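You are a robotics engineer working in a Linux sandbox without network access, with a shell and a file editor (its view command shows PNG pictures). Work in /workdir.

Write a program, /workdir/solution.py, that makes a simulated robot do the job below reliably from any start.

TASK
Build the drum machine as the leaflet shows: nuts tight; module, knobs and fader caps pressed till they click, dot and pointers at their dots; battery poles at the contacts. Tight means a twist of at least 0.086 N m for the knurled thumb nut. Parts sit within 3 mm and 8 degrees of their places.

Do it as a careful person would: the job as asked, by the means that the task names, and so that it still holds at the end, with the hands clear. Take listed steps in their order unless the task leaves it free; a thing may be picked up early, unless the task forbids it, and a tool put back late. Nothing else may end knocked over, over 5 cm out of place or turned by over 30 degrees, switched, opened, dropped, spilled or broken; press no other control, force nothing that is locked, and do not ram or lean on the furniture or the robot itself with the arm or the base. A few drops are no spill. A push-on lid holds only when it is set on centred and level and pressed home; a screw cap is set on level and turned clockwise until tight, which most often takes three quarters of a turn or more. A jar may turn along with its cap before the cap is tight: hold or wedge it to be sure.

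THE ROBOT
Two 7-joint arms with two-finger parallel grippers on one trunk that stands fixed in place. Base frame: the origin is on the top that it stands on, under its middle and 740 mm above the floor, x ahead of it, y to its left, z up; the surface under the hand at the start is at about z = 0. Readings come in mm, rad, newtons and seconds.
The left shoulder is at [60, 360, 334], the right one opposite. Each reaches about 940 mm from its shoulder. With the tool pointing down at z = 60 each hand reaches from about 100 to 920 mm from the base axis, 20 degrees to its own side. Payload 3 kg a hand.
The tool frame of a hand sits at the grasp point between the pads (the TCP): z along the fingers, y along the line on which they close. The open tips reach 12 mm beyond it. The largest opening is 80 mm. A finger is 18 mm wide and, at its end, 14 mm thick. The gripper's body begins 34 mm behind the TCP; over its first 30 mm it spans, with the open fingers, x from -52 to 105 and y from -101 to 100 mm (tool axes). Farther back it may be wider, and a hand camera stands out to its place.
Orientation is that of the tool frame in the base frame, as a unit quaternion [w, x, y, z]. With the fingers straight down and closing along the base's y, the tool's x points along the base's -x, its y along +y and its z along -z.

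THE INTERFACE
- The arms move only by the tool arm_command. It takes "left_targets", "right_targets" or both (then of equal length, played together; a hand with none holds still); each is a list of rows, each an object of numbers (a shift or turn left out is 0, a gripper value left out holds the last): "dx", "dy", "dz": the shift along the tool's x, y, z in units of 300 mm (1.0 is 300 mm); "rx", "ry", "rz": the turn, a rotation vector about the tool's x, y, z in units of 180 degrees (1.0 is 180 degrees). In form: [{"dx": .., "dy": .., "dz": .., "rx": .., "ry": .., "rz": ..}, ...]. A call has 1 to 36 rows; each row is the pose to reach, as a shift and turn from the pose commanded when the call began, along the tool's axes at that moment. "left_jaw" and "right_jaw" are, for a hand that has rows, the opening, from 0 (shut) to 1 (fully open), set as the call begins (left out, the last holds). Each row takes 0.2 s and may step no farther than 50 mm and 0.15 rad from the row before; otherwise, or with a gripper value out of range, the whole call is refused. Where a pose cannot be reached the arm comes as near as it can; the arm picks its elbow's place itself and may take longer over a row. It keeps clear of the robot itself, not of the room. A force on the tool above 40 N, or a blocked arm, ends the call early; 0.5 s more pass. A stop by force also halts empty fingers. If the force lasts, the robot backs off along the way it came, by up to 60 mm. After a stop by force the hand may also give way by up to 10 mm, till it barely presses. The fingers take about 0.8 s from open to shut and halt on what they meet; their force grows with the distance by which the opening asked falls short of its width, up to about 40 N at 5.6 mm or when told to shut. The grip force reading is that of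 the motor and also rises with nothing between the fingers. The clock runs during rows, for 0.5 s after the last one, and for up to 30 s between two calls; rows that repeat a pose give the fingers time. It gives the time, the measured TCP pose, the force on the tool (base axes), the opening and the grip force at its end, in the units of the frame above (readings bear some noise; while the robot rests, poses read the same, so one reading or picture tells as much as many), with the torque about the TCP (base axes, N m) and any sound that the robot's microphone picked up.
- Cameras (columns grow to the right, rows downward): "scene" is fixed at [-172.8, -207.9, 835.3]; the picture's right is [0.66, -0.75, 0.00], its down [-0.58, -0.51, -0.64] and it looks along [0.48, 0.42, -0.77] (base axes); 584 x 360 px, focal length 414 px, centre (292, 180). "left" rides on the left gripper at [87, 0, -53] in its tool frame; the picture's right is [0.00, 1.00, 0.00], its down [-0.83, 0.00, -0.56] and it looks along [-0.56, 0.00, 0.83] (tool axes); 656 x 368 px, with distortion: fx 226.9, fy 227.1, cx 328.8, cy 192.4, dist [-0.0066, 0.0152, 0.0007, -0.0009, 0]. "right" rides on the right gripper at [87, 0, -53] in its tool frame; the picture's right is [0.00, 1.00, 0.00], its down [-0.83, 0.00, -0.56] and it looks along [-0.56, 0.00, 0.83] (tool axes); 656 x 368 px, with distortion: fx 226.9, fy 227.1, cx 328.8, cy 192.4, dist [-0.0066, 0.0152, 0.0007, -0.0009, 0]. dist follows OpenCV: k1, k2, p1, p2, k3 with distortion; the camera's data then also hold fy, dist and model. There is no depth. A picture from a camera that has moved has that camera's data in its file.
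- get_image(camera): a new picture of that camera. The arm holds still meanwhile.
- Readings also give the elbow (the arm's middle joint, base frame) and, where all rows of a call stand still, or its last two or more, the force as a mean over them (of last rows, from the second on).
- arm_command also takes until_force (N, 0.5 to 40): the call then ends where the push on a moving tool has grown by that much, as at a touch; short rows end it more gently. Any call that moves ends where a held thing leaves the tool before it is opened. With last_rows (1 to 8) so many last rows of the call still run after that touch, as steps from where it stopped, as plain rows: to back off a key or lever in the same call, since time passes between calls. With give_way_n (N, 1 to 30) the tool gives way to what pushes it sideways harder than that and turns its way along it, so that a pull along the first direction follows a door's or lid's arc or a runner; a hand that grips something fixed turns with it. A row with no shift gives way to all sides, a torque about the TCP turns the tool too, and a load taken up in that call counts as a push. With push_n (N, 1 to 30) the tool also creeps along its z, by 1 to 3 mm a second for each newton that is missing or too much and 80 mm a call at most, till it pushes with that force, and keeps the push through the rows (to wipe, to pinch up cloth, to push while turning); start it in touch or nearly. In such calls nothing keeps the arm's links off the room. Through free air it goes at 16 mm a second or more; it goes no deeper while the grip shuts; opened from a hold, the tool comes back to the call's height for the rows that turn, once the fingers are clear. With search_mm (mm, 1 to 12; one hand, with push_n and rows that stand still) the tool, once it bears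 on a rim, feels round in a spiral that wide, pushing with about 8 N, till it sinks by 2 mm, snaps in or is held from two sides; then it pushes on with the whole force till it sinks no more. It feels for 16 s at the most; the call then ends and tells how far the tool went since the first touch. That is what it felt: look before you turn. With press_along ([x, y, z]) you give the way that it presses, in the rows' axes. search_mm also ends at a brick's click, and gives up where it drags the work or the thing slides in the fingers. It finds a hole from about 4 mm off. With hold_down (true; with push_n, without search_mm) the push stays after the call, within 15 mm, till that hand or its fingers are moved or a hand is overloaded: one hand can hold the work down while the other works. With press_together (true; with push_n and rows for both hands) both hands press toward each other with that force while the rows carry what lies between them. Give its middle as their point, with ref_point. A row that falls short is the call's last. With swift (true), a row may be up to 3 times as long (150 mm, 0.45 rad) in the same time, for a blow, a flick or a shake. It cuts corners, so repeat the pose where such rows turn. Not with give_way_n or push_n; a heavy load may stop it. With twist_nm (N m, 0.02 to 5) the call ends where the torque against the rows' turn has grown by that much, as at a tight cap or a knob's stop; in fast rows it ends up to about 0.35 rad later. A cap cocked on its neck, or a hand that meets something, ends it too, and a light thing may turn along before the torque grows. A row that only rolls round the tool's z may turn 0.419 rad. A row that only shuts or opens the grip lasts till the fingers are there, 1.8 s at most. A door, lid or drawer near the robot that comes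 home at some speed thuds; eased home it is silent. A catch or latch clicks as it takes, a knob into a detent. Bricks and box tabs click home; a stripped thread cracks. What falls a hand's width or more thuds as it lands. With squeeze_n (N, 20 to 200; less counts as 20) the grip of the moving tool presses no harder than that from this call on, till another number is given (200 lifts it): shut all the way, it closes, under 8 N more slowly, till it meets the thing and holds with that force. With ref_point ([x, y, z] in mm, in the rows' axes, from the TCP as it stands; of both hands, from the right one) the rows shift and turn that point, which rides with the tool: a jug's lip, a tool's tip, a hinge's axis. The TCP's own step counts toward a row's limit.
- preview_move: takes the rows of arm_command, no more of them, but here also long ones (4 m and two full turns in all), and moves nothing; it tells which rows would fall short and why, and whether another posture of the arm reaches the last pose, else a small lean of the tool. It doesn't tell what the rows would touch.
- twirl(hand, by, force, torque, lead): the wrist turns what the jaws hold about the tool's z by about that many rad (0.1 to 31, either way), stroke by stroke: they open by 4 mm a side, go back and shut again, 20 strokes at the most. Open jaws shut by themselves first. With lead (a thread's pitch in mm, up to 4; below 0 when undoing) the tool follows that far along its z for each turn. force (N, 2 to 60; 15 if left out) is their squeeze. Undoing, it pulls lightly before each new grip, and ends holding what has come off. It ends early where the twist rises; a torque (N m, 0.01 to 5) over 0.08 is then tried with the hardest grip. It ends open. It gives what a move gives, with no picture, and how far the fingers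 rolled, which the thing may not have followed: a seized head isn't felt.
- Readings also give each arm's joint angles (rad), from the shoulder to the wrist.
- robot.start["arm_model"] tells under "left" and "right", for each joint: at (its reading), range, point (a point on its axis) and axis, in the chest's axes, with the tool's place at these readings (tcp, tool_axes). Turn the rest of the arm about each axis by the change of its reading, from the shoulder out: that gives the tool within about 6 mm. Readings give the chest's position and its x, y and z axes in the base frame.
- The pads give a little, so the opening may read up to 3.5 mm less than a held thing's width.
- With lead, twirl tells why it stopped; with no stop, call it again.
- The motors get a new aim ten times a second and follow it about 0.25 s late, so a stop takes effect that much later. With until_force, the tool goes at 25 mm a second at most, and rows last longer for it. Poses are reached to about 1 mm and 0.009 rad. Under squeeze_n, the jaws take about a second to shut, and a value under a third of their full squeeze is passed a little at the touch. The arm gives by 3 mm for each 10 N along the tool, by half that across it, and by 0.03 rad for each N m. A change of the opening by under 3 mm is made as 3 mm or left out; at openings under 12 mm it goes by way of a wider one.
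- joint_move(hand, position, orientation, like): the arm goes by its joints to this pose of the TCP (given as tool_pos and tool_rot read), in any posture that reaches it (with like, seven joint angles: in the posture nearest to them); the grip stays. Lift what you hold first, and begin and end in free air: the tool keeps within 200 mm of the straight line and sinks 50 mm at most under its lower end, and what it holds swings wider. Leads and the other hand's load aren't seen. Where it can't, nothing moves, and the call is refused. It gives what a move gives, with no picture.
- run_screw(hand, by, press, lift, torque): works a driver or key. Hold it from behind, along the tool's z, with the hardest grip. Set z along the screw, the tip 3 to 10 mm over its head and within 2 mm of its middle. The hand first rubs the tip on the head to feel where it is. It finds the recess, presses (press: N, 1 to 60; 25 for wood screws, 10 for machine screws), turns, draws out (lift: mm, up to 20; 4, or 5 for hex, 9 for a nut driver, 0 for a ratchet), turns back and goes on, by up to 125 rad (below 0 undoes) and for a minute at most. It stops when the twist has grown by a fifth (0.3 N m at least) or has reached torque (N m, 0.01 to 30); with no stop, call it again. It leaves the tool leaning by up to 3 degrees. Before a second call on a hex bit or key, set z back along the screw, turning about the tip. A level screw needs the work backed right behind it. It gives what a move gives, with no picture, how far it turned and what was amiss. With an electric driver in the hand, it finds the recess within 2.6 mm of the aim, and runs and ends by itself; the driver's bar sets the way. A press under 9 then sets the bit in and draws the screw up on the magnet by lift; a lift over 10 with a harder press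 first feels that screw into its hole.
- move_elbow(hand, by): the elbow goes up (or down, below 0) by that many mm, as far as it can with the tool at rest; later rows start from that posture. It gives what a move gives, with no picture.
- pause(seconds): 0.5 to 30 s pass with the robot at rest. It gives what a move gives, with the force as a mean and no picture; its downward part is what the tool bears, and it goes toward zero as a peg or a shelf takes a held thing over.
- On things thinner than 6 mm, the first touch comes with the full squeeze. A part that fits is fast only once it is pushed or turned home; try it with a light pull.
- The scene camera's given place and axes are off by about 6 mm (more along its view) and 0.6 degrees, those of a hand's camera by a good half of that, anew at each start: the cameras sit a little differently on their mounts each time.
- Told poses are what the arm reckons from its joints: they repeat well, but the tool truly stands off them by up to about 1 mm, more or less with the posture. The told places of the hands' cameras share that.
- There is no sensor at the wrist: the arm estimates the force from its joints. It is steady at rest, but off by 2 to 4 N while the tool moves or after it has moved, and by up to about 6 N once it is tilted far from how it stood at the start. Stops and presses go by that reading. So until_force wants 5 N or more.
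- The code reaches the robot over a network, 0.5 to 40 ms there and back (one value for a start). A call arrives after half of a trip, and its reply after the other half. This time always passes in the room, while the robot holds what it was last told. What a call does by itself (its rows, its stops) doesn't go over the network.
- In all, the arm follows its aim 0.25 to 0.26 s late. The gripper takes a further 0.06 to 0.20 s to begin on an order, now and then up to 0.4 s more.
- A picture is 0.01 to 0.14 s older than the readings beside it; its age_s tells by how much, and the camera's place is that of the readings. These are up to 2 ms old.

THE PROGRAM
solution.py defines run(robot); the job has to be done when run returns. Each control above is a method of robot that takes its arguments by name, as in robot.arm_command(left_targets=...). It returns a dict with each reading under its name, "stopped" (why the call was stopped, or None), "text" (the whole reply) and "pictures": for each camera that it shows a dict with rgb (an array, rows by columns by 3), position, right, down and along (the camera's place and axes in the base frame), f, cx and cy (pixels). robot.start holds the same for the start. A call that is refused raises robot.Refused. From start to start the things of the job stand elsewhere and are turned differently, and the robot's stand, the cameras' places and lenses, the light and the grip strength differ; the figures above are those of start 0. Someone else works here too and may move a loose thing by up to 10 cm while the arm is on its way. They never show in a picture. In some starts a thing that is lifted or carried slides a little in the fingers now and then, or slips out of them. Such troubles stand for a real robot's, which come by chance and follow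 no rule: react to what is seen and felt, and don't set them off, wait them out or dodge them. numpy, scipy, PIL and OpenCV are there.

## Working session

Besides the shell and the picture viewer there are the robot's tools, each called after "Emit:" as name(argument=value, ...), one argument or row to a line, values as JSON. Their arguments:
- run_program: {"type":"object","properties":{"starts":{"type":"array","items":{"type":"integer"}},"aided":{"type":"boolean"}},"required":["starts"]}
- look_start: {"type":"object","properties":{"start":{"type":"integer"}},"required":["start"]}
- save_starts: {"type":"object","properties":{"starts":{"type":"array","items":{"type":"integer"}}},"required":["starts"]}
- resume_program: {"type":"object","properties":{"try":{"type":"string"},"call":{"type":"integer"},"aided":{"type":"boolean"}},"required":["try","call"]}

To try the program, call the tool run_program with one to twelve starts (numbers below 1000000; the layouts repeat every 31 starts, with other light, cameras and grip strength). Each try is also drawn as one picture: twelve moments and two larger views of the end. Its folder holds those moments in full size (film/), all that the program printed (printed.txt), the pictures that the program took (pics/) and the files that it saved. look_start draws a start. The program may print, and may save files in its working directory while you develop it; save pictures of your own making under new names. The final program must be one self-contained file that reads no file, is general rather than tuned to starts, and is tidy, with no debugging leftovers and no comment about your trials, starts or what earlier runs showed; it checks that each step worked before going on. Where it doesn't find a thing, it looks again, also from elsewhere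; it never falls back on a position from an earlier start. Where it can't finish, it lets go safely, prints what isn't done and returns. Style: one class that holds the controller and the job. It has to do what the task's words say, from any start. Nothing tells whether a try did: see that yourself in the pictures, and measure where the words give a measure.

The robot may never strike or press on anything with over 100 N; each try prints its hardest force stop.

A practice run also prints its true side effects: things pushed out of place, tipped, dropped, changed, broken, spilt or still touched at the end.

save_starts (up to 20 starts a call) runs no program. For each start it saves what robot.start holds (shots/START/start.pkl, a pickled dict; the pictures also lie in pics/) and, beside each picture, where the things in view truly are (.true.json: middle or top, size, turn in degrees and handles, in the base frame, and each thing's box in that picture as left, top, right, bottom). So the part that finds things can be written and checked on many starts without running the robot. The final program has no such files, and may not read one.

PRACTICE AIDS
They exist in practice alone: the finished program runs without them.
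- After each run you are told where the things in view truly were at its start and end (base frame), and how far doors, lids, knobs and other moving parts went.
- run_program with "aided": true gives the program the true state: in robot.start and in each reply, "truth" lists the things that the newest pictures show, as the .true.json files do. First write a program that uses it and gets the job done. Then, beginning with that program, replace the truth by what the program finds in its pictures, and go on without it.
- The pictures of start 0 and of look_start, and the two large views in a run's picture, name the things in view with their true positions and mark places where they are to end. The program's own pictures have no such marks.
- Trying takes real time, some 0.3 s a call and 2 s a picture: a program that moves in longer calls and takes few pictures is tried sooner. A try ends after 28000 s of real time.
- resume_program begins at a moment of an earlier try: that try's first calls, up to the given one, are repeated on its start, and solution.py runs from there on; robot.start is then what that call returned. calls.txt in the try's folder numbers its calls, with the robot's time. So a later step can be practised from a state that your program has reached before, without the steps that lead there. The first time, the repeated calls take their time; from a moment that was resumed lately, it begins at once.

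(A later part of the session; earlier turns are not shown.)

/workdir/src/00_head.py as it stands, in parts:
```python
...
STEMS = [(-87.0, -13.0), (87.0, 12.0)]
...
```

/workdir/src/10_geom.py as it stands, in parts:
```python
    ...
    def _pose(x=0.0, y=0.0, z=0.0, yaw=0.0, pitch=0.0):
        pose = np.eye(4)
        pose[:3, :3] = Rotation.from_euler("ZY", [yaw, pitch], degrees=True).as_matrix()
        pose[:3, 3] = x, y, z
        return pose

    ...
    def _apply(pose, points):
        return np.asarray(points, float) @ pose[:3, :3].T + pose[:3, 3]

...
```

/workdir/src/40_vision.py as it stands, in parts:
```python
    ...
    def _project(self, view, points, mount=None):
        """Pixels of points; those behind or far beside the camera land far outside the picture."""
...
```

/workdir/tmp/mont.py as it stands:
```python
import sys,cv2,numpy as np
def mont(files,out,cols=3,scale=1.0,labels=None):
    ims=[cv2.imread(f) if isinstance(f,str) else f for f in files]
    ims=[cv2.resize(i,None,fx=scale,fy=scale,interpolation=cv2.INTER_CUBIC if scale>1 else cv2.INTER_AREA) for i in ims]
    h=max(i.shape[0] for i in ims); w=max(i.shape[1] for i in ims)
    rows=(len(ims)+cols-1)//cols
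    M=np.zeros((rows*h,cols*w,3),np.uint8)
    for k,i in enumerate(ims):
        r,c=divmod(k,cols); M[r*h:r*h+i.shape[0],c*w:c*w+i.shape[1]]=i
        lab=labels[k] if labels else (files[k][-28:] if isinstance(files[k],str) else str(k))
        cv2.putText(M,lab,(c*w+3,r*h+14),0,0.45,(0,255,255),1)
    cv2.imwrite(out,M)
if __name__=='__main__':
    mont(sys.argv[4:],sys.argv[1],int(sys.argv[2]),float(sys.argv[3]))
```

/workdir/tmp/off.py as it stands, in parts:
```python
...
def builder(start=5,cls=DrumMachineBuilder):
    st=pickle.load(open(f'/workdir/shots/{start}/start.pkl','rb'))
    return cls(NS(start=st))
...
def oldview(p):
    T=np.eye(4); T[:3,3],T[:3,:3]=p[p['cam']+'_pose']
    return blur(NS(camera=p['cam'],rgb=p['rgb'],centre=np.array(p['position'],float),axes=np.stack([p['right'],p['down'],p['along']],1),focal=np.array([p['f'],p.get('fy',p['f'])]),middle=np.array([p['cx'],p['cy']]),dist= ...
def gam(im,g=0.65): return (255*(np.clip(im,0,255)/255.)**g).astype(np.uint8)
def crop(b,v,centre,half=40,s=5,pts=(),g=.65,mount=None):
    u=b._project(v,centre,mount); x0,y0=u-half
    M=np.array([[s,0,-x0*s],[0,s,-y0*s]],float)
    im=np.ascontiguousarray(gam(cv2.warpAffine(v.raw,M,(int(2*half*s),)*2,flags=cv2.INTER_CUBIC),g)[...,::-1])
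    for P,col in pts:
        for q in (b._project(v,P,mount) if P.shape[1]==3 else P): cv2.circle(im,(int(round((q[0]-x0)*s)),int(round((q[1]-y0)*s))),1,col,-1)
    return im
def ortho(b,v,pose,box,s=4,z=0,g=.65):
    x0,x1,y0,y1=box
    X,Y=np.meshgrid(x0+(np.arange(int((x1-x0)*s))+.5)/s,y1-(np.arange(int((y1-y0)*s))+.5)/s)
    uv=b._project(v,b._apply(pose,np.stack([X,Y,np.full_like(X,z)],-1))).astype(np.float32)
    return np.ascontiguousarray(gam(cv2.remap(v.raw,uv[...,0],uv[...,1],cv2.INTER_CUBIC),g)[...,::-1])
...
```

Emit:
run_program(
  starts=[1000,1001,1002,1003],
  aided=false,
)

```text
start 1000: the program ran to its end; ended at 1138 s after 624 calls; force stops 0; side effects: none; picture: runs/051_start1000/film.png
truly, at the start (base frame, mm): drum machine case middle [314.0, -88.0, 26.0], turned -91.0 degrees; square battery middle [442.0, 108.0, 9.0], turned 35.0 degrees; red drum pad middle [158.0, -498.0, 9.0], turned 155.0 degrees; blue drum pad middle [158.0, -216.0, 9.0], turned 27.0 degrees; yellow drum pad middle [239.0, -250.0, 9.0], turned 107.0 degrees; blue drum pad middle [202.0, -311.0, 9.0], turned -135.0 degrees; yellow drum pad middle [396.0, -403.0, 9.0], turned -99.0 degrees; red drum pad middle [453.0, -111.0, 9.0], turned -127.0 degrees; face plate middle [257.0, 243.0, 9.0], turned -75.0 degrees; sound module middle [649.0, 184.0, 8.0], turned 140.0 degrees; knurled thumb nut middle [471.0, -51.0, 6.0], turned -110.0 degrees; knurled thumb nut middle [351.0, -448.0, 6.0], turned 90.0 degrees; knurled thumb nut middle [581.0, -410.0, 6.0], turned 35.0 degrees; black pointer knob middle [362.0, -244.0, 9.0], turned -162.0 degrees; teal pointer knob middle [366.0, -312.0, 9.0], turned -176.0 degrees; black pointer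 knob middle [409.0, -277.0, 9.0], turned -159.0 degrees
truly, at the end (base frame, mm): drum machine case middle [313.0, -86.0, 26.0], turned -91.0 degrees; red drum pad middle [251.0, -41.0, 37.0], turned 179.0 degrees; blue drum pad middle [296.0, -42.0, 37.0], turned 89.0 degrees; yellow drum pad middle [295.0, -85.0, 37.0], turned 89.0 degrees; blue drum pad middle [249.0, -84.0, 37.0], turned -91.0 degrees; yellow drum pad middle [248.0, -127.0, 37.0], turned 179.0 degrees; red drum pad middle [294.0, -128.0, 37.0], turned 179.0 degrees; face plate middle [314.0, -85.0, 45.0], turned -91.0 degrees; knurled thumb nut middle [386.0, -179.0, 45.0], turned -75.0 degrees; knurled thumb nut middle [236.0, -176.0, 45.0], turned 14.0 degrees; knurled thumb nut middle [390.0, 5.0, 45.0], turned 100.0 degrees; black pointer knob middle [381.0, -105.0, 49.0], turned -91.0 degrees; teal pointer knob middle [382.0, -69.0, 49.0], turned -91.0 degrees; black pointer knob middle [382.0, -33.0, 49.0], turned -91.0 degrees; teal pointer knob middle [380.0, -141.0, 49.0], turned -91.0 degrees; fader cap middle [303.0, 2.0, 47.0], turned -92.0 degrees

start 1001: the program ran to its end; ended at 1355 s after 762 calls; force stops 0; side effects: none; picture: runs/051_start1001/film.png
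truly, at the start (base frame, mm): drum machine case middle [209.0, 112.0, 26.0], turned -148.0 degrees; square battery middle [422.0, 185.0, 9.0], turned 164.0 degrees; red drum pad middle [280.0, -73.0, 9.0], turned -117.0 degrees; blue drum pad middle [380.0, -237.0, 9.0], turned 146.0 degrees; yellow drum pad middle [220.0, -171.0, 9.0], turned 123.0 degrees; blue drum pad middle [410.0, -23.0, 9.0], turned 33.0 degrees; red drum pad middle [416.0, 103.0, 9.0], turned -23.0 degrees; face plate middle [254.0, 414.0, 9.0], turned -128.0 degrees; sound module middle [470.0, 370.0, 8.0], turned -143.0 degrees; knurled thumb nut middle [500.0, -261.0, 6.0], turned -118.0 degrees; knurled thumb nut middle [254.0, -270.0, 6.0], turned 23.0 degrees; knurled thumb nut middle [165.0, -202.0, 6.0], turned -30.0 degrees; knurled thumb nut middle [587.0, -115.0, 6.0], turned 64.0 degrees; black pointer knob middle [299.0, -143.0, 9.0], turned -57.0 degrees; teal pointer knob middle [446.0, -79.0, 9.0], turned -73.0 degrees; black pointer knob middle [323.0, -200.0, 9.0], turned -93.0 degrees
truly, at the end (base frame, mm): drum machine case middle [207.0, 113.0, 26.0], turned -148.0 degrees; red drum pad middle [210.0, 190.0, 37.0], turned -59.0 degrees; blue drum pad middle [173.0, 167.0, 37.0], turned -148.0 degrees; yellow drum pad middle [198.0, 128.0, 37.0], turned 122.0 degrees; blue drum pad middle [234.0, 151.0, 37.0], turned 32.0 degrees; yellow drum pad middle [137.0, 144.0, 37.0], turned 33.0 degrees; red drum pad middle [162.0, 105.0, 37.0], turned 32.0 degrees; face plate middle [208.0, 113.0, 45.0], turned -148.0 degrees; knurled thumb nut middle [325.0, 99.0, 45.0], turned -137.0 degrees; knurled thumb nut middle [169.0, 0.0, 45.0], turned 27.0 degrees; knurled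 thumb nut middle [90.0, 127.0, 45.0], turned 120.0 degrees; knurled thumb nut middle [245.0, 225.0, 45.0], turned 79.0 degrees; black pointer knob middle [289.0, 84.0, 49.0], turned -144.0 degrees; teal pointer knob middle [259.0, 65.0, 49.0], turned -148.0 degrees; black pointer knob middle [228.0, 46.0, 49.0], turned -149.0 degrees; teal pointer knob middle [198.0, 27.0, 49.0], turned -147.0 degrees

start 1002: the program ran to its end; ended at 1298 s after 735 calls; force stops 0; side effects: none; picture: runs/051_start1002/film.png
truly, at the start (base frame, mm): drum machine case middle [320.0, 285.0, 26.0], turned -90.0 degrees; square battery middle [523.0, 607.0, 9.0], turned -30.0 degrees; red drum pad middle [310.0, 64.0, 9.0], turned -24.0 degrees; blue drum pad middle [74.0, 154.0, 9.0], turned -9.0 degrees; yellow drum pad middle [154.0, 107.0, 9.0], turned -3.0 degrees; blue drum pad middle [218.0, -43.0, 9.0], turned 171.0 degrees; yellow drum pad middle [159.0, 187.0, 9.0], turned -73.0 degrees; red drum pad middle [489.0, 322.0, 9.0], turned 159.0 degrees; face plate middle [240.0, 569.0, 9.0], turned 141.0 degrees; sound module middle [417.0, 488.0, 8.0], turned 105.0 degrees; knurled thumb nut middle [452.0, -86.0, 6.0], turned -156.0 degrees; knurled thumb nut middle [373.0, 135.0, 6.0], turned -78.0 degrees; knurled thumb nut middle [268.0, -62.0, 6.0], turned -179.0 degrees; knurled thumb nut middle [511.0, -7.0, 6.0], turned 6.0 degrees; black pointer knob middle [465.0, 199.0, 9.0], turned -71.0 degrees; teal pointer knob middle [378.0, 47.0, 9.0], turned 33.0 degrees
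truly, at the end (base frame, mm): drum machine case middle [319.0, 283.0, 26.0], turned -90.0 degrees; red drum pad middle [301.0, 240.0, 37.0], turned -1.0 degrees; blue drum pad middle [255.0, 284.0, 37.0], turned -1.0 degrees; yellow drum pad middle [301.0, 283.0, 37.0], turned 0.0 degrees; blue drum pad middle [301.0, 326.0, 37.0], turned 180.0 degrees; yellow drum pad middle [255.0, 241.0, 37.0], turned -90.0 degrees; red drum pad middle [256.0, 327.0, 37.0], turned 180.0 degrees; face plate middle [320.0, 283.0, 45.0], turned -90.0 degrees; knurled thumb nut middle [245.0, 376.0, 45.0], turned -124.0 degrees; knurled thumb nut middle [395.0, 375.0, 45.0], turned 49.0 degrees; knurled thumb nut middle [394.0, 191.0, 45.0], turned -85.0 degrees; knurled thumb nut middle [244.0, 192.0, 45.0], turned 104.0 degrees; black pointer knob middle [388.0, 337.0, 49.0], turned -89.0 degrees; teal pointer knob middle [388.0, 301.0, 49.0], turned -91.0 degrees; black pointer knob middle [387.0, 265.0, 49.0], turned -91.0 degrees; teal pointer knob middle [387.0, 229.0, 49.0], turned -88.0 degrees

start 1003: the program ran to its end; ended at 1104 s after 607 calls; force stops 1, the hardest at 40 N; side effects: none; picture: runs/051_start1003/film.png
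truly, at the start (base frame, mm): drum machine case middle [312.0, 97.0, 26.0], turned -91.0 degrees; square battery middle [456.0, 81.0, 9.0], turned 28.0 degrees; red drum pad middle [80.0, 50.0, 9.0], turned 129.0 degrees; blue drum pad middle [489.0, -142.0, 9.0], turned 99.0 degrees; yellow drum pad middle [292.0, -180.0, 9.0], turned -108.0 degrees; blue drum pad middle [232.0, -100.0, 9.0], turned 154.0 degrees; yellow drum pad middle [93.0, -72.0, 9.0], turned 83.0 degrees; red drum pad middle [628.0, -180.0, 9.0], turned -76.0 degrees; face plate middle [391.0, 353.0, 9.0], turned 3.0 degrees; sound module middle [466.0, 143.0, 8.0], turned 172.0 degrees; knurled thumb nut middle [179.0, 169.0, 6.0], turned 147.0 degrees; knurled thumb nut middle [430.0, -61.0, 6.0], turned -84.0 degrees; knurled thumb nut middle [234.0, -224.0, 6.0], turned -130.0 degrees; knurled thumb nut middle [538.0, -325.0, 6.0], turned 169.0 degrees; black pointer knob middle [341.0, -83.0, 9.0], turned 22.0 degrees; teal pointer knob middle [363.0, -202.0, 9.0], turned -13.0 degrees
truly, at the end (base frame, mm): drum machine case middle [310.0, 96.0, 26.0], turned -93.0 degrees; red drum pad middle [248.0, 142.0, 37.0], turned 177.0 degrees; blue drum pad middle [294.0, 140.0, 37.0], turned 178.0 degrees; yellow drum pad middle [292.0, 96.0, 37.0], turned -93.0 degrees; blue drum pad middle [246.0, 99.0, 37.0], turned 177.0 degrees; yellow drum pad middle [244.0, 56.0, 37.0], turned 178.0 degrees; red drum pad middle [290.0, 54.0, 37.0], turned -3.0 degrees; face plate middle [310.0, 95.0, 45.0], turned -93.0 degrees; knurled thumb nut middle [381.0, 0.0, 45.0], turned 180.0 degrees; knurled thumb nut middle [389.0, 184.0, 45.0], turned -45.0 degrees; knurled thumb nut middle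 [231.0, 7.0, 45.0], turned -31.0 degrees; knurled thumb nut middle [239.0, 191.0, 45.0], turned -37.0 degrees; black pointer knob middle [377.0, 75.0, 49.0], turned -91.0 degrees; teal pointer knob middle [379.0, 111.0, 49.0], turned -93.0 degrees; black pointer knob middle [380.0, 147.0, 49.0], turned -92.0 degrees; teal pointer knob middle [376.0, 39.0, 49.0], turned -94.0 degrees
```

```bash
cd /workdir; for s in 1000 1001 1002 1003; do echo == $s; cat runs/051_start$s/printed.txt; done; ls runs/051_start1003 runs/051_start1003/film; head -5 runs/051_start1003/calls.txt | cut -c1-400; grep -n -i "stop" runs/051_start1003/calls.txt | cut -c1-300 | head -40
```

```text
== 1000
== 1001
== 1002
== 1003
runs/051_start1003:
calls.txt
film
film.png
pics
printed.txt
solution.py

runs/051_start1003/film:
00_0s.png
01_36s.png
02_75s.png
03_122s.png
04_186s.png
05_258s.png
06_360s.png
07_500s.png
08_699s.png
09_820s.png
10_965s.png
11_1104s.png
1 1.1 s arm_command
2 2.3 s arm_command
3 6.2 s joint_move
4 8.9 s joint_move
5 9.0 s get_image
```

View /workdir/runs/051_start1000/film.png

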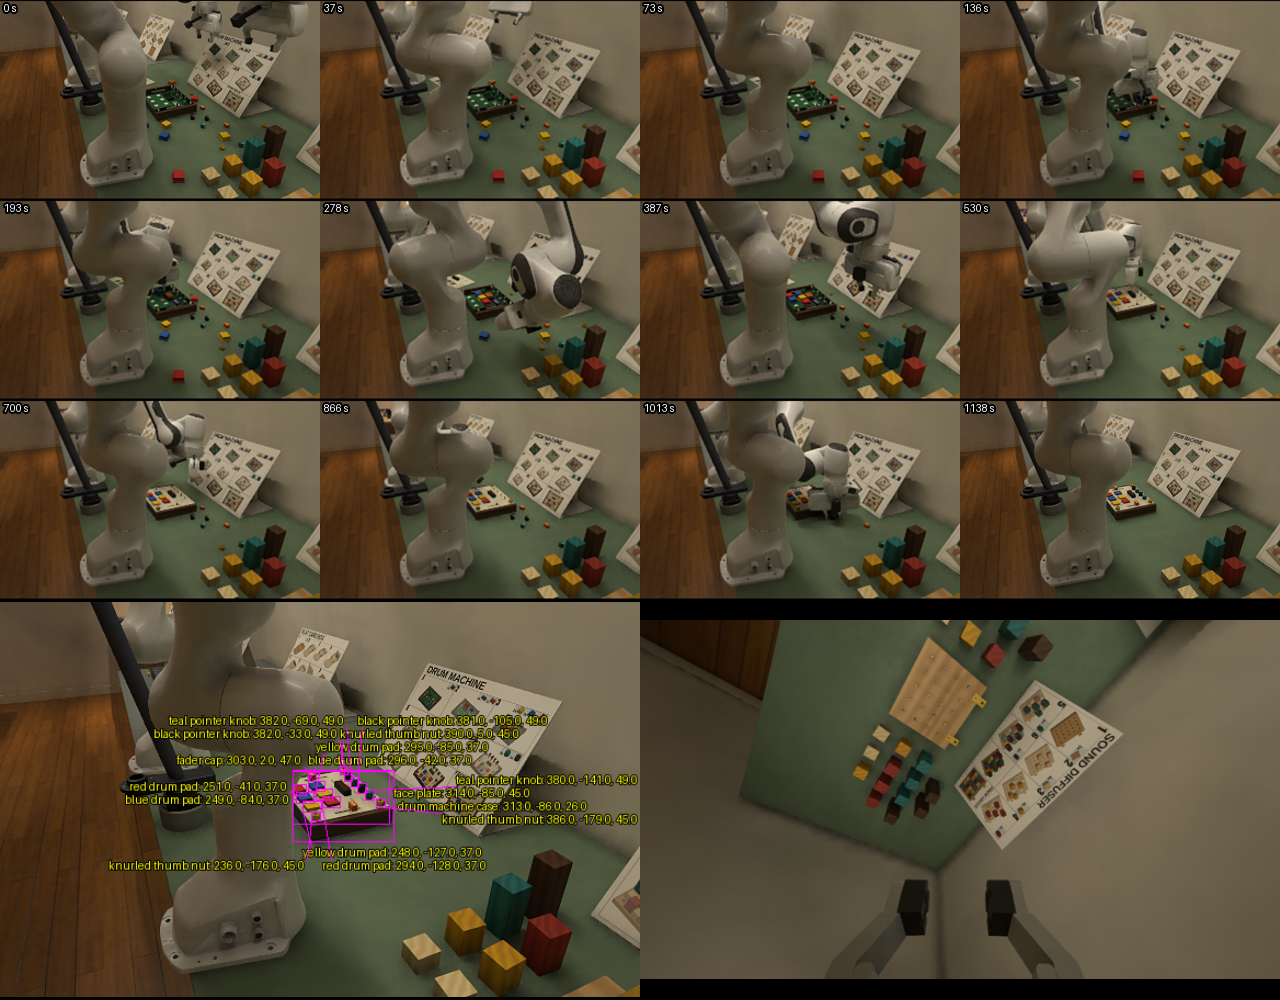

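```bash
cd /workdir/tmp && cat > chk.py <<'E'
"""chk.py RUN start:x,y,yaw ... -> the case from above, before the plate and at the end"""
from off import *
import sys
b=builder(0); run=sys.argv[1]; rows=[]
def load(f):
    p=json.load(open(f[:-3]+'json')); ax=np.stack([p['right'],p['down'],p['along']],1)
    return NS(camera='left',centre=np.array(p['position']),axes=ax,focal=np.array([p['f'],p['fy']]),middle=np.array([p['cx'],p['cy']]),dist=np.array(p['dist'],float),raw=None,f=f)
for a in sys.argv[2:]:
    s,c=a.split(':'); x,y,yaw=map(float,c.split(',')); case=b._pose(x,y,0,yaw)
    F=sorted([f for f in glob.glob(f'/workdir/runs/{run}_start{s}/pics/*.png') if not os.path.basename(f).startswith('000')],key=lambda f:int(os.path.basename(f).split('_')[0]))
    V=[v for v in map(load,F) if np.linalg.norm(v.centre[:2]-[x,y])<220 and v.centre[2]<260]
    board=[]
    for v in V:
        v.raw=cv2.imread(v.f)[...,::-1].copy()
        im=ortho(b,v,case,(-75,75,10,85),1,15,1).astype(float)
        v.green=((im[...,1]>1.35*im[...,2])&(im[...,1]>1.15*im[...,0])).mean()
    last=max(i for i,v in enumerate(V) if v.green>.2 and i<len(V)-20)
    def shown(v):
        u=b._project(v,b._apply(case,[(-60,29,33),(66,29,33),(0,29,33)])); return (u[:,1]>10).all() and (u[:,1]<250).all() and (u[:,0]>10).all() and (u[:,0]<646).all()
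    cand=[v for v in V[max(last-8,0):last+1] if shown(v) and v.green>.2] or [V[last]]
    ims=[ortho(b,cand[-1],case,(-120,120,-95,95),2,33),ortho(b,V[-4],case,(-120,120,-95,95),2,54),ortho(b,V[-1],case,(-120,120,-95,95),2,54)]
    caps=[v for v in V[-12:]]
    for im,v in zip(ims,(cand[-1],V[-4],V[-1])): cv2.putText(im,f'{s} {os.path.basename(v.f)}',(4,14),0,.5,(255,255,255),1)
    rows.append(np.hstack(ims))
cv2.imwrite('a.png',np.vstack(rows))
E
python3 chk.py 051 1000:313,-86,-91 1001:207,113,-148 1002:319,283,-90 1003:310,96,-93
```

```text
(no output)
```

View /workdir/tmp/a.png

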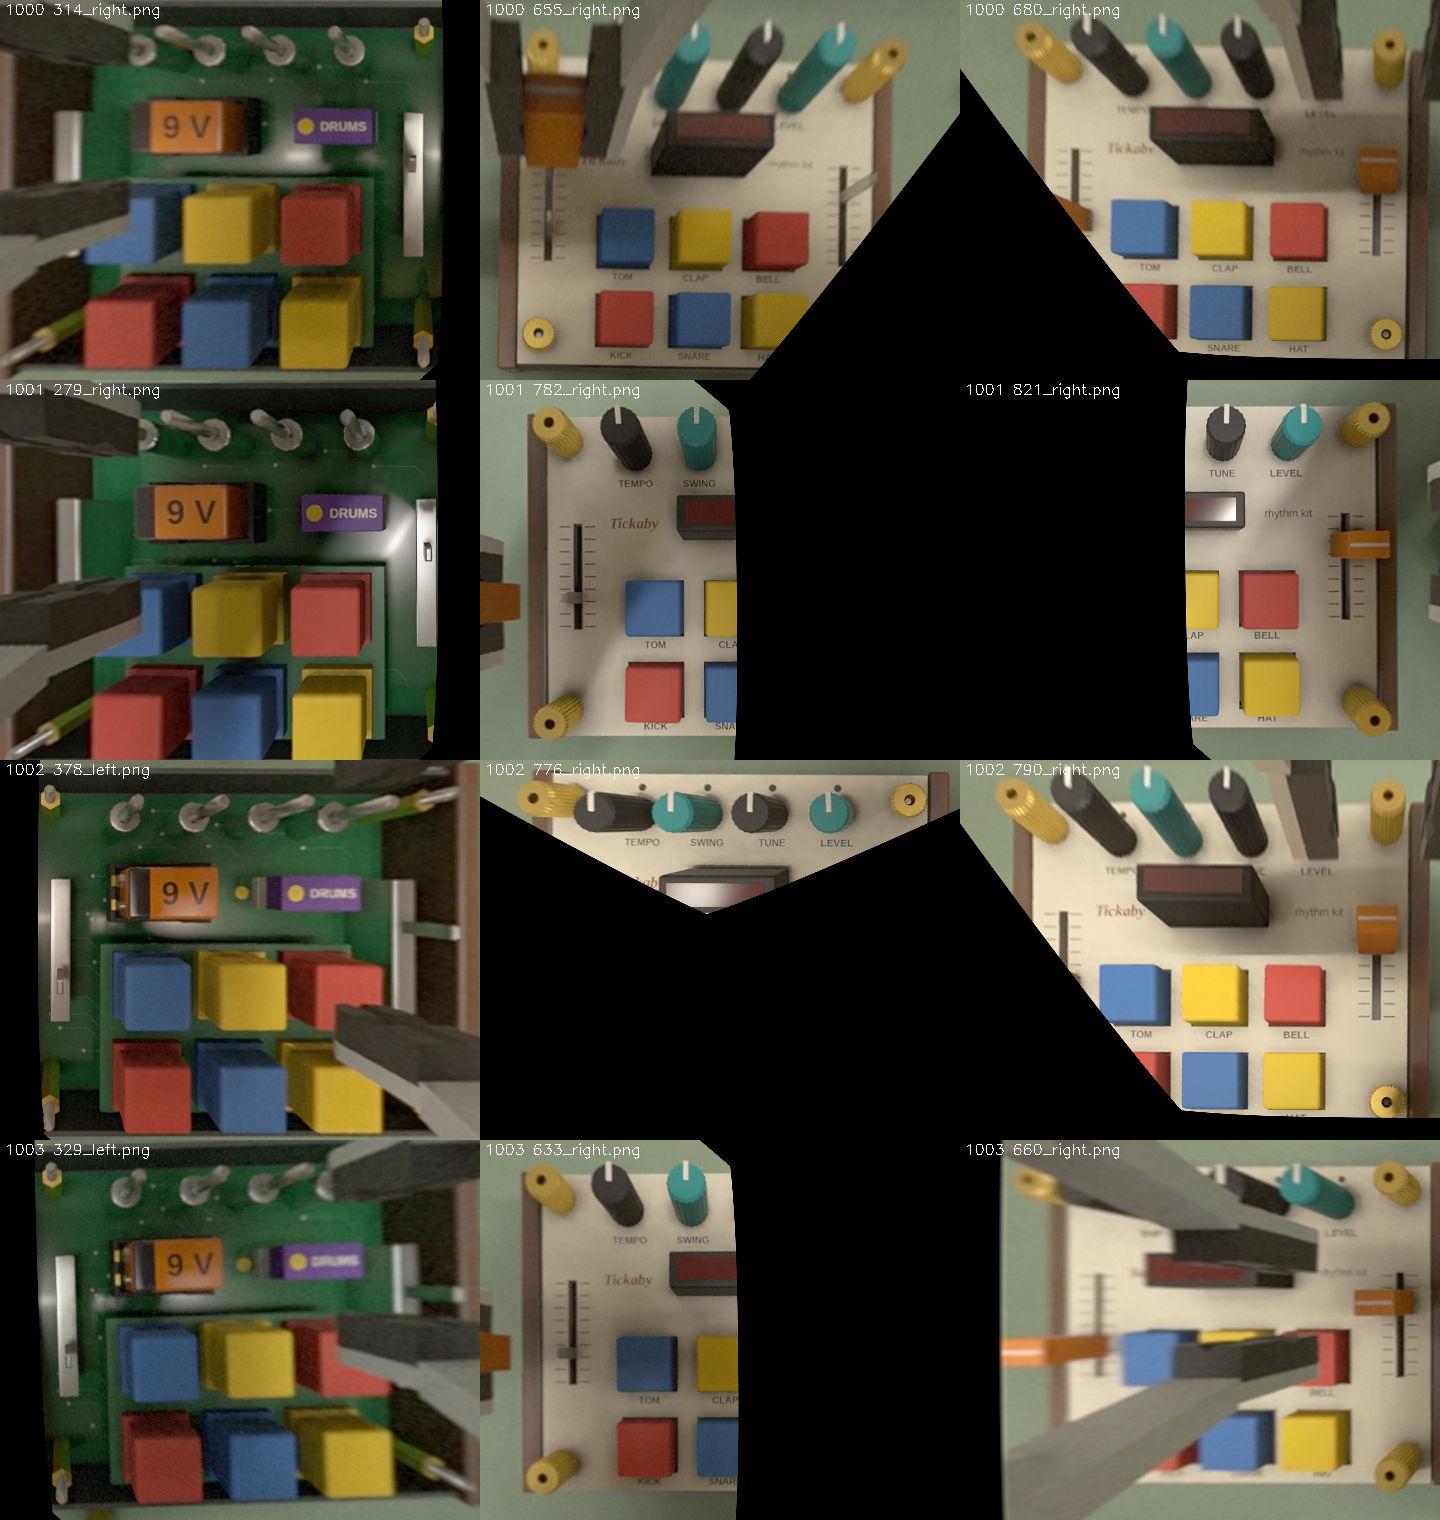

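```bash
cd /workdir/tmp && python3 - <<'E'
s=open('chk.py').read()
a=s.index("    ims=[ortho"); z=s.index("    rows.append")
s=s[:a]+'''    ims=[ortho(b,cand[-1],case,(-80,80,-20,70),2.4,33)]; used=[cand[-1]]
    for sx,sy in STEMS:
        def orange(v):
            im=ortho(b,v,case,(sx-8,sx+8,sy-5,sy+5),1,54,1).astype(float); u=b._project(v,b._apply(case,(sx,sy,54)))
            return ((im[...,2]>1.3*im[...,1])&(im[...,1]>1.3*im[...,0])).mean()>.5 and 25<u[0]<630 and 25<u[1]<250
        v=next((v for v in V[::-1][:14] if orange(v)),V[-1]); used.append(v)
        ims.append(crop(b,v,b._apply(case,(sx,sy,48)),54,2))
    im=cv2.imread(sorted(glob.glob(f'/workdir/runs/{run}_start{s}/film/*.png'))[-1])
    p=json.load(open(f'/workdir/runs/{run}_start{s}/pics/000_scene.json')); d=np.array([x,y,40])-p['position']
    u=np.array([d@p['right'],d@p['down']])/(d@p['along'])*p['f']+[p['cx'],p['cy']]; k=im.shape[1]/(2*p['cx']); z=216/(260*p['f']/(d@p['along'])*k)
    ims.append(gam(cv2.warpAffine(im,np.array([[z,0,160-z*u[0]*k],[0,z,108-z*u[1]*k]]),(320,216),flags=cv2.INTER_CUBIC)))
    for im,v in zip(ims,used): cv2.putText(im,f'{s} {os.path.basename(v.f)}',(4,14),0,.5,(255,255,255),1)
'''+s[z:]
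open('chk.py','w').write(s)
E
python3 chk.py 051 1000:313,-86,-91 1001:207,113,-148 1002:319,283,-90 1003:310,96,-93
```

```text
(no output)
```

View /workdir/tmp/a.png

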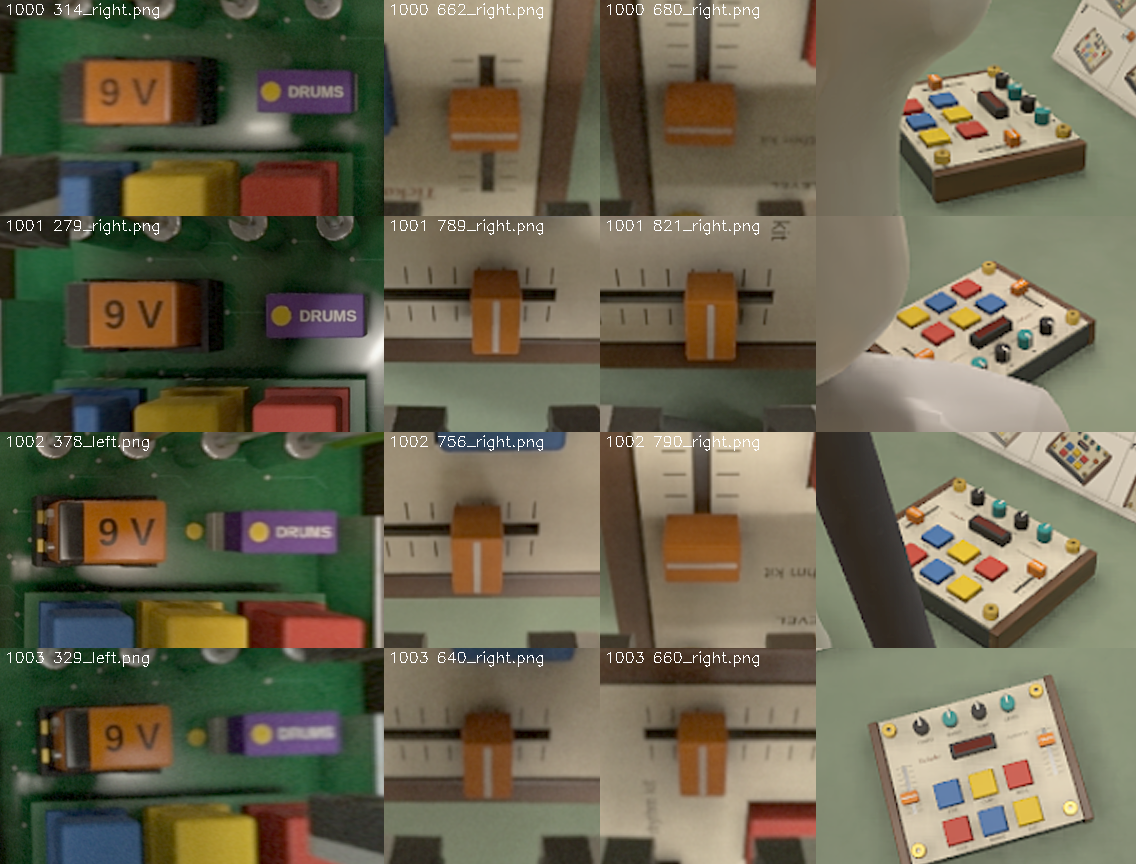

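Emit:
run_program(
  starts=[1004,1005,1006,1007,1008,1009,1010,1011],
  aided=false,
)

```text
start 1004: the program ran to its end; ended at 1393 s after 772 calls; force stops 0; side effects: none; picture: runs/052_start1004/film.png
truly, at the start (base frame, mm): drum machine case middle [322.0, 281.0, 26.0], turned -89.0 degrees; square battery middle [399.0, 456.0, 9.0], turned -94.0 degrees; red drum pad middle [173.0, 254.0, 9.0], turned -140.0 degrees; blue drum pad middle [366.0, -80.0, 9.0], turned 97.0 degrees; yellow drum pad middle [225.0, 122.0, 9.0], turned -179.0 degrees; blue drum pad middle [81.0, -18.0, 9.0], turned 151.0 degrees; yellow drum pad middle [112.0, -96.0, 9.0], turned -6.0 degrees; red drum pad middle [464.0, 302.0, 9.0], turned -11.0 degrees; face plate middle [242.0, 544.0, 9.0], turned -6.0 degrees; sound module middle [478.0, 481.0, 8.0], turned 85.0 degrees; knurled thumb nut middle [228.0, 60.0, 6.0], turned -50.0 degrees; knurled thumb nut middle [524.0, -33.0, 6.0], turned -134.0 degrees; knurled thumb nut middle [185.0, 77.0, 6.0], turned 93.0 degrees; knurled thumb nut middle [176.0, 132.0, 6.0], turned -121.0 degrees; black pointer knob middle [324.0, 122.0, 9.0], turned -49.0 degrees; teal pointer knob middle [281.0, 59.0, 9.0], turned -123.0 degrees
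truly, at the end (base frame, mm): drum machine case middle [321.0, 280.0, 26.0], turned -90.0 degrees; red drum pad middle [303.0, 238.0, 37.0], turned -90.0 degrees; blue drum pad middle [303.0, 323.0, 37.0], turned 90.0 degrees; yellow drum pad middle [303.0, 280.0, 37.0], turned -180.0 degrees; blue drum pad middle [257.0, 280.0, 37.0], turned -180.0 degrees; yellow drum pad middle [257.0, 237.0, 37.0], turned 1.0 degrees; red drum pad middle [257.0, 323.0, 37.0], turned -180.0 degrees; face plate middle [321.0, 280.0, 45.0], turned -90.0 degrees; knurled thumb nut middle [397.0, 189.0, 45.0], turned -76.0 degrees; knurled thumb nut middle [396.0, 373.0, 45.0], turned -93.0 degrees; knurled thumb nut middle [246.0, 372.0, 45.0], turned 99.0 degrees; knurled thumb nut middle [247.0, 188.0, 45.0], turned -141.0 degrees; black pointer knob middle [389.0, 263.0, 49.0], turned -91.0 degrees; teal pointer knob middle [389.0, 299.0, 49.0], turned -90.0 degrees; black pointer knob middle [389.0, 335.0, 49.0], turned -90.0 degrees; teal pointer knob middle [389.0, 227.0, 49.0], turned -92.0 degrees

start 1005: the program ran to its end; ended at 1058 s after 579 calls; force stops 0; side effects: none; picture: runs/052_start1005/film.png
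truly, at the start (base frame, mm): drum machine case middle [302.0, 85.0, 26.0], turned -93.0 degrees; square battery middle [454.0, 369.0, 9.0], turned -50.0 degrees; blue drum pad middle [291.0, -98.0, 9.0], turned 172.0 degrees; yellow drum pad middle [172.0, -177.0, 9.0], turned -73.0 degrees; blue drum pad middle [582.0, -155.0, 9.0], turned 83.0 degrees; yellow drum pad middle [481.0, -13.0, 9.0], turned -101.0 degrees; red drum pad middle [472.0, 161.0, 9.0], turned -167.0 degrees; face plate middle [273.0, 419.0, 9.0], turned -138.0 degrees; sound module middle [445.0, 245.0, 8.0], turned -1.0 degrees; knurled thumb nut middle [495.0, 108.0, 6.0], turned -173.0 degrees; knurled thumb nut middle [242.0, -80.0, 6.0], turned -9.0 degrees; knurled thumb nut middle [352.0, -200.0, 6.0], turned 118.0 degrees; knurled thumb nut middle [270.0, -147.0, 6.0], turned 170.0 degrees; black pointer knob middle [405.0, -89.0, 9.0], turned 46.0 degrees; teal pointer knob middle [341.0, -113.0, 9.0], turned 23.0 degrees; black pointer knob middle [401.0, -137.0, 9.0], turned -98.0 degrees
truly, at the end (base frame, mm): drum machine case middle [302.0, 85.0, 26.0], turned -93.0 degrees; face plate middle [303.0, 84.0, 45.0], turned -93.0 degrees; knurled thumb nut middle [382.0, 173.0, 45.0], turned 42.0 degrees; knurled thumb nut middle [373.0, -11.0, 45.0], turned 72.0 degrees; knurled thumb nut middle [232.0, 180.0, 45.0], turned -123.0 degrees; black pointer knob middle [373.0, 135.0, 49.0], turned -93.0 degrees; teal pointer knob middle [371.0, 100.0, 49.0], turned -94.0 degrees; black pointer knob middle [369.0, 64.0, 49.0], turned -94.0 degrees; teal pointer knob middle [368.0, 28.0, 49.0], turned -92.0 degrees; fader cap middle [295.0, 172.0, 47.0], turned 88.0 degrees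; fader cap middle [310.0, -3.0, 47.0], turned -93.0 degrees

start 1006: the program ran to its end; ended at 1231 s after 655 calls; force stops 0; side effects: none; picture: runs/052_start1006/film.png
truly, at the start (base frame, mm): drum machine case middle [316.0, 106.0, 26.0], turned -90.0 degrees; square battery middle [468.0, 41.0, 9.0], turned 26.0 degrees; red drum pad middle [489.0, 173.0, 9.0], turned -105.0 degrees; blue drum pad middle [468.0, -28.0, 9.0], turned 24.0 degrees; yellow drum pad middle [235.0, -116.0, 9.0], turned -80.0 degrees; blue drum pad middle [317.0, -92.0, 9.0], turned 36.0 degrees; red drum pad middle [166.0, 92.0, 9.0], turned 56.0 degrees; face plate middle [360.0, 488.0, 9.0], turned 67.0 degrees; sound module middle [482.0, 282.0, 8.0], turned -9.0 degrees; knurled thumb nut middle [440.0, 193.0, 6.0], turned 79.0 degrees; knurled thumb nut middle [250.0, -199.0, 6.0], turned -172.0 degrees; knurled thumb nut middle [512.0, -291.0, 6.0], turned -83.0 degrees; knurled thumb nut middle [559.0, -233.0, 6.0], turned 180.0 degrees; black pointer knob middle [370.0, -88.0, 9.0], turned -144.0 degrees; teal pointer knob middle [333.0, -150.0, 9.0], turned -24.0 degrees; black pointer knob middle [412.0, -137.0, 9.0], turned -69.0 degrees
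truly, at the end (base frame, mm): drum machine case middle [316.0, 107.0, 26.0], turned -91.0 degrees; red drum pad middle [298.0, 64.0, 37.0], turned 179.0 degrees; blue drum pad middle [299.0, 150.0, 37.0], turned 89.0 degrees; yellow drum pad middle [298.0, 107.0, 37.0], turned -91.0 degrees; blue drum pad middle [252.0, 108.0, 37.0], turned 90.0 degrees; yellow drum pad middle [252.0, 65.0, 37.0], turned 89.0 degrees; red drum pad middle [253.0, 151.0, 37.0], turned 89.0 degrees; face plate middle [317.0, 107.0, 45.0], turned -91.0 degrees; knurled thumb nut middle [392.0, 198.0, 45.0], turned 115.0 degrees; knurled thumb nut middle [240.0, 16.0, 45.0], turned 170.0 degrees; knurled thumb nut middle [242.0, 200.0, 45.0], turned -20.0 degrees; knurled thumb nut middle [390.0, 14.0, 45.0], turned 155.0 degrees; black pointer knob middle [385.0, 160.0, 49.0], turned -90.0 degrees; teal pointer knob middle [384.0, 124.0, 49.0], turned -92.0 degrees; black pointer knob middle [384.0, 88.0, 49.0], turned -94.0 degrees; teal pointer knob middle [383.0, 52.0, 49.0], turned -91.0 degrees

start 1007: the program ran to its end; ended at 1093 s after 616 calls; force stops 0; side effects: none; picture: runs/052_start1007/film.png
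truly, at the start (base frame, mm): drum machine case middle [307.0, 95.0, 26.0], turned -90.0 degrees; square battery middle [451.0, 268.0, 9.0], turned -38.0 degrees; red drum pad middle [358.0, -72.0, 9.0], turned 113.0 degrees; blue drum pad middle [483.0, -173.0, 9.0], turned -80.0 degrees; yellow drum pad middle [191.0, -89.0, 9.0], turned -99.0 degrees; blue drum pad middle [113.0, -211.0, 9.0], turned -172.0 degrees; yellow drum pad middle [445.0, 132.0, 9.0], turned -104.0 degrees; red drum pad middle [126.0, 34.0, 9.0], turned -49.0 degrees; face plate middle [288.0, 390.0, 9.0], turned 84.0 degrees; sound module middle [442.0, 362.0, 8.0], turned 86.0 degrees; knurled thumb nut middle [210.0, -149.0, 6.0], turned -117.0 degrees; knurled thumb nut middle [383.0, -262.0, 6.0], turned 138.0 degrees; knurled thumb nut middle [605.0, -278.0, 6.0], turned -87.0 degrees; knurled thumb nut middle [450.0, -235.0, 6.0], turned 31.0 degrees; black pointer knob middle [493.0, -76.0, 9.0], turned 149.0 degrees; teal pointer knob middle [418.0, -64.0, 9.0], turned -117.0 degrees
truly, at the end (base frame, mm): drum machine case middle [306.0, 95.0, 26.0], turned -90.0 degrees; red drum pad middle [288.0, 52.0, 37.0], turned 90.0 degrees; blue drum pad middle [288.0, 138.0, 37.0], turned 0.0 degrees; yellow drum pad middle [242.0, 52.0, 37.0], turned -90.0 degrees; blue drum pad middle [242.0, 95.0, 37.0], turned -180.0 degrees; yellow drum pad middle [287.0, 95.0, 37.0], turned 0.0 degrees; red drum pad middle [242.0, 138.0, 37.0], turned 0.0 degrees; face plate middle [306.0, 95.0, 45.0], turned -90.0 degrees; knurled thumb nut middle [381.0, 3.0, 45.0], turned -106.0 degrees; knurled thumb nut middle [231.0, 187.0, 45.0], turned 83.0 degrees; knurled thumb nut middle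 [381.0, 187.0, 45.0], turned -51.0 degrees; knurled thumb nut middle [231.0, 3.0, 45.0], turned -46.0 degrees; black pointer knob middle [374.0, 77.0, 49.0], turned -88.0 degrees; teal pointer knob middle [374.0, 113.0, 49.0], turned -89.0 degrees; black pointer knob middle [374.0, 149.0, 49.0], turned -88.0 degrees; teal pointer knob middle [374.0, 41.0, 49.0], turned -91.0 degrees

start 1008: the program ran to its end; ended at 1841 s after 1143 calls; force stops 0; side effects: none; picture: runs/052_start1008/film.png
truly, at the start (base frame, mm): drum machine case middle [314.0, -26.0, 26.0], turned -82.0 degrees; square battery middle [482.0, 86.0, 9.0], turned -117.0 degrees; red drum pad middle [357.0, -260.0, 9.0], turned -65.0 degrees; blue drum pad middle [526.0, -336.0, 9.0], turned 127.0 degrees; yellow drum pad middle [470.0, 19.0, 9.0], turned 84.0 degrees; blue drum pad middle [197.0, -329.0, 9.0], turned 139.0 degrees; yellow drum pad middle [481.0, -95.0, 9.0], turned 41.0 degrees; red drum pad middle [190.0, -235.0, 9.0], turned -69.0 degrees; face plate middle [295.0, 256.0, 9.0], turned -146.0 degrees; sound module middle [494.0, 246.0, 8.0], turned -65.0 degrees; knurled thumb nut middle [114.0, -188.0, 6.0], turned -61.0 degrees; knurled thumb nut middle [263.0, -256.0, 6.0], turned 3.0 degrees; knurled thumb nut middle [277.0, -192.0, 6.0], turned 73.0 degrees; knurled thumb nut middle [183.0, -398.0, 6.0], turned 75.0 degrees; black pointer knob middle [341.0, -188.0, 9.0], turned 29.0 degrees; teal pointer knob middle [260.0, -300.0, 9.0], turned 19.0 degrees
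truly, at the end (base frame, mm): drum machine case middle [313.0, -25.0, 26.0], turned -82.0 degrees; red drum pad middle [302.0, -69.0, 37.0], turned -82.0 degrees; blue drum pad middle [290.0, 16.0, 37.0], turned -172.0 degrees; yellow drum pad middle [256.0, -76.0, 37.0], turned 8.0 degrees; blue drum pad middle [250.0, -34.0, 37.0], turned -172.0 degrees; yellow drum pad middle [296.0, -27.0, 37.0], turned 98.0 degrees; red drum pad middle [244.0, 9.0, 37.0], turned -82.0 degrees; face plate middle [314.0, -24.0, 45.0], turned -82.0 degrees; knurled thumb nut middle [401.0, -105.0, 45.0], turned 16.0 degrees; knurled thumb nut middle [252.0, -126.0, 45.0], turned 111.0 degrees; knurled thumb nut middle [375.0, 77.0, 45.0], turned 152.0 degrees; knurled thumb nut middle [183.0, -398.0, 6.0], turned 75.0 degrees; black pointer knob middle [341.0, -188.0, 9.0], turned 29.0 degrees; teal pointer knob middle [260.0, -300.0, 9.0], turned 19.0 degrees; black pointer knob middle [461.0, -295.0, 9.0], turned -28.0 degrees; teal pointer knob middle [410.0, -380.0, 9.0], turned 49.0 degrees
Stopped: no camera can get close enough.
Not done: yellow nut, black knob, teal knob, black knob, teal knob, orange cap, orange cap

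start 1009: the program ran to its end; ended at 1198 s after 663 calls; force stops 0; side effects: none; picture: runs/052_start1009/film.png
truly, at the start (base frame, mm): drum machine case middle [320.0, -115.0, 26.0], turned -90.0 degrees; square battery middle [451.0, -6.0, 9.0], turned 89.0 degrees; red drum pad middle [465.0, -166.0, 9.0], turned -101.0 degrees; blue drum pad middle [352.0, -389.0, 9.0], turned -117.0 degrees; yellow drum pad middle [483.0, -433.0, 9.0], turned 103.0 degrees; blue drum pad middle [361.0, -291.0, 9.0], turned -175.0 degrees; yellow drum pad middle [179.0, -125.0, 9.0], turned -151.0 degrees; red drum pad middle [401.0, -471.0, 9.0], turned 57.0 degrees; face plate middle [172.0, 176.0, 9.0], turned 106.0 degrees; sound module middle [335.0, 162.0, 8.0], turned 15.0 degrees; knurled thumb nut middle [493.0, -72.0, 6.0], turned -55.0 degrees; knurled thumb nut middle [286.0, -452.0, 6.0], turned -44.0 degrees; knurled thumb nut middle [343.0, -336.0, 6.0], turned 170.0 degrees; knurled thumb nut middle [488.0, -292.0, 6.0], turned -41.0 degrees; black pointer knob middle [417.0, -279.0, 9.0], turned -102.0 degrees; teal pointer knob middle [345.0, -444.0, 9.0], turned -74.0 degrees
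truly, at the end (base frame, mm): drum machine case middle [319.0, -112.0, 26.0], turned -89.0 degrees; red drum pad middle [302.0, -155.0, 37.0], turned -179.0 degrees; blue drum pad middle [256.0, -114.0, 37.0], turned -179.0 degrees; yellow drum pad middle [256.0, -156.0, 37.0], turned 91.0 degrees; blue drum pad middle [301.0, -70.0, 37.0], turned -179.0 degrees; yellow drum pad middle [301.0, -112.0, 37.0], turned -89.0 degrees; red drum pad middle [255.0, -70.0, 37.0], turned 91.0 degrees; face plate middle [319.0, -112.0, 45.0], turned -89.0 degrees; knurled thumb nut middle [396.0, -203.0, 45.0], turned -81.0 degrees; knurled thumb nut middle [243.0, -22.0, 45.0], turned 26.0 degrees; knurled thumb nut middle [246.0, -205.0, 45.0], turned 157.0 degrees; knurled thumb nut middle [393.0, -19.0, 45.0], turned 115.0 degrees; black pointer knob middle [387.0, -57.0, 49.0], turned -87.0 degrees; teal pointer knob middle [388.0, -165.0, 49.0], turned -88.0 degrees; black pointer knob middle [388.0, -129.0, 49.0], turned -89.0 degrees; teal pointer knob middle [387.0, -93.0, 49.0], turned -89.0 degrees

start 1010: the program ran to its end; ended at 1203 s after 684 calls; force stops 0; side effects: none; picture: runs/052_start1010/film.png
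truly, at the start (base frame, mm): drum machine case middle [270.0, 85.0, 26.0], turned -90.0 degrees; square battery middle [451.0, 396.0, 9.0], turned 178.0 degrees; red drum pad middle [60.0, -123.0, 9.0], turned 53.0 degrees; blue drum pad middle [544.0, -241.0, 9.0], turned 167.0 degrees; yellow drum pad middle [96.0, 124.0, 9.0], turned -151.0 degrees; blue drum pad middle [339.0, -240.0, 9.0], turned 31.0 degrees; yellow drum pad middle [313.0, -109.0, 9.0], turned -108.0 degrees; red drum pad middle [414.0, 11.0, 9.0], turned 99.0 degrees; face plate middle [267.0, 401.0, 9.0], turned 93.0 degrees; sound module middle [441.0, 128.0, 8.0], turned 119.0 degrees; knurled thumb nut middle [83.0, -66.0, 6.0], turned 57.0 degrees; knurled thumb nut middle [249.0, -188.0, 6.0], turned -18.0 degrees; knurled thumb nut middle [152.0, -156.0, 6.0], turned 4.0 degrees; knurled thumb nut middle [186.0, -96.0, 6.0], turned 134.0 degrees; black pointer knob middle [377.0, -81.0, 9.0], turned 46.0 degrees; teal pointer knob middle [440.0, -163.0, 9.0], turned 123.0 degrees
truly, at the end (base frame, mm): drum machine case middle [269.0, 85.0, 26.0], turned -90.0 degrees; red drum pad middle [205.0, 129.0, 37.0], turned 180.0 degrees; blue drum pad middle [251.0, 128.0, 37.0], turned -180.0 degrees; yellow drum pad middle [250.0, 86.0, 37.0], turned -91.0 degrees; blue drum pad middle [205.0, 85.0, 37.0], turned 0.0 degrees; yellow drum pad middle [204.0, 42.0, 37.0], turned -90.0 degrees; red drum pad middle [250.0, 42.0, 37.0], turned 180.0 degrees; face plate middle [268.0, 85.0, 45.0], turned -90.0 degrees; knurled thumb nut middle [194.0, 178.0, 45.0], turned -52.0 degrees; knurled thumb nut middle [193.0, -6.0, 45.0], turned -38.0 degrees; knurled thumb nut middle [343.0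, -7.0, 45.0], turned 99.0 degrees; knurled thumb nut middle [344.0, 177.0, 45.0], turned -162.0 degrees; black pointer knob middle [337.0, 139.0, 49.0], turned -90.0 degrees; teal pointer knob middle [337.0, 103.0, 49.0], turned -89.0 degrees; black pointer knob middle [336.0, 67.0, 49.0], turned -89.0 degrees; teal pointer knob middle [336.0, 31.0, 49.0], turned -91.0 degrees

start 1011: the program ran to its end; ended at 1206 s after 646 calls; force stops 0; side effects: none; picture: runs/052_start1011/film.png
truly, at the start (base frame, mm): drum machine case middle [320.0, 85.0, 26.0], turned -90.0 degrees; square battery middle [458.0, 414.0, 9.0], turned -85.0 degrees; red drum pad middle [172.0, 123.0, 9.0], turned -15.0 degrees; blue drum pad middle [98.0, -236.0, 9.0], turned -118.0 degrees; yellow drum pad middle [146.0, 17.0, 9.0], turned 95.0 degrees; blue drum pad middle [440.0, -249.0, 9.0], turned -127.0 degrees; yellow drum pad middle [231.0, -88.0, 9.0], turned 152.0 degrees; red drum pad middle [222.0, -250.0, 9.0], turned 122.0 degrees; face plate middle [260.0, 418.0, 9.0], turned 177.0 degrees; sound module middle [494.0, 219.0, 8.0], turned -117.0 degrees; knurled thumb nut middle [448.0, 168.0, 6.0], turned -166.0 degrees; knurled thumb nut middle [469.0, -79.0, 6.0], turned 145.0 degrees; black pointer knob middle [359.0, -123.0, 9.0], turned 16.0 degrees; teal pointer knob middle [306.0, -117.0, 9.0], turned -125.0 degrees; black pointer knob middle [410.0, -126.0, 9.0], turned -138.0 degrees; teal pointer knob middle [281.0, -290.0, 9.0], turned 154.0 degrees
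truly, at the end (base frame, mm): drum machine case middle [318.0, 86.0, 26.0], turned -91.0 degrees; red drum pad middle [299.0, 43.0, 37.0], turned -91.0 degrees; blue drum pad middle [254.0, 87.0, 37.0], turned -90.0 degrees; yellow drum pad middle [253.0, 44.0, 37.0], turned 179.0 degrees; blue drum pad middle [300.0, 129.0, 37.0], turned -91.0 degrees; yellow drum pad middle [300.0, 86.0, 37.0], turned 179.0 degrees; red drum pad middle [254.0, 130.0, 37.0], turned 179.0 degrees; face plate middle [317.0, 86.0, 45.0], turned -91.0 degrees; knurled thumb nut middle [244.0, 179.0, 45.0], turned 177.0 degrees; knurled thumb nut middle [241.0, -5.0, 45.0], turned 38.0 degrees; knurled thumb nut middle [391.0, -8.0, 45.0], turned 148.0 degrees; knurled thumb nut middle [394.0, 176.0, 45.0], turned -30.0 degrees; black pointer knob middle [385.0, 67.0, 49.0], turned -93.0 degrees; teal pointer knob middle [386.0, 103.0, 49.0], turned -92.0 degrees; black pointer knob middle [386.0, 139.0, 49.0], turned -93.0 degrees; teal pointer knob middle [385.0, 31.0, 49.0], turned -91.0 degrees
```

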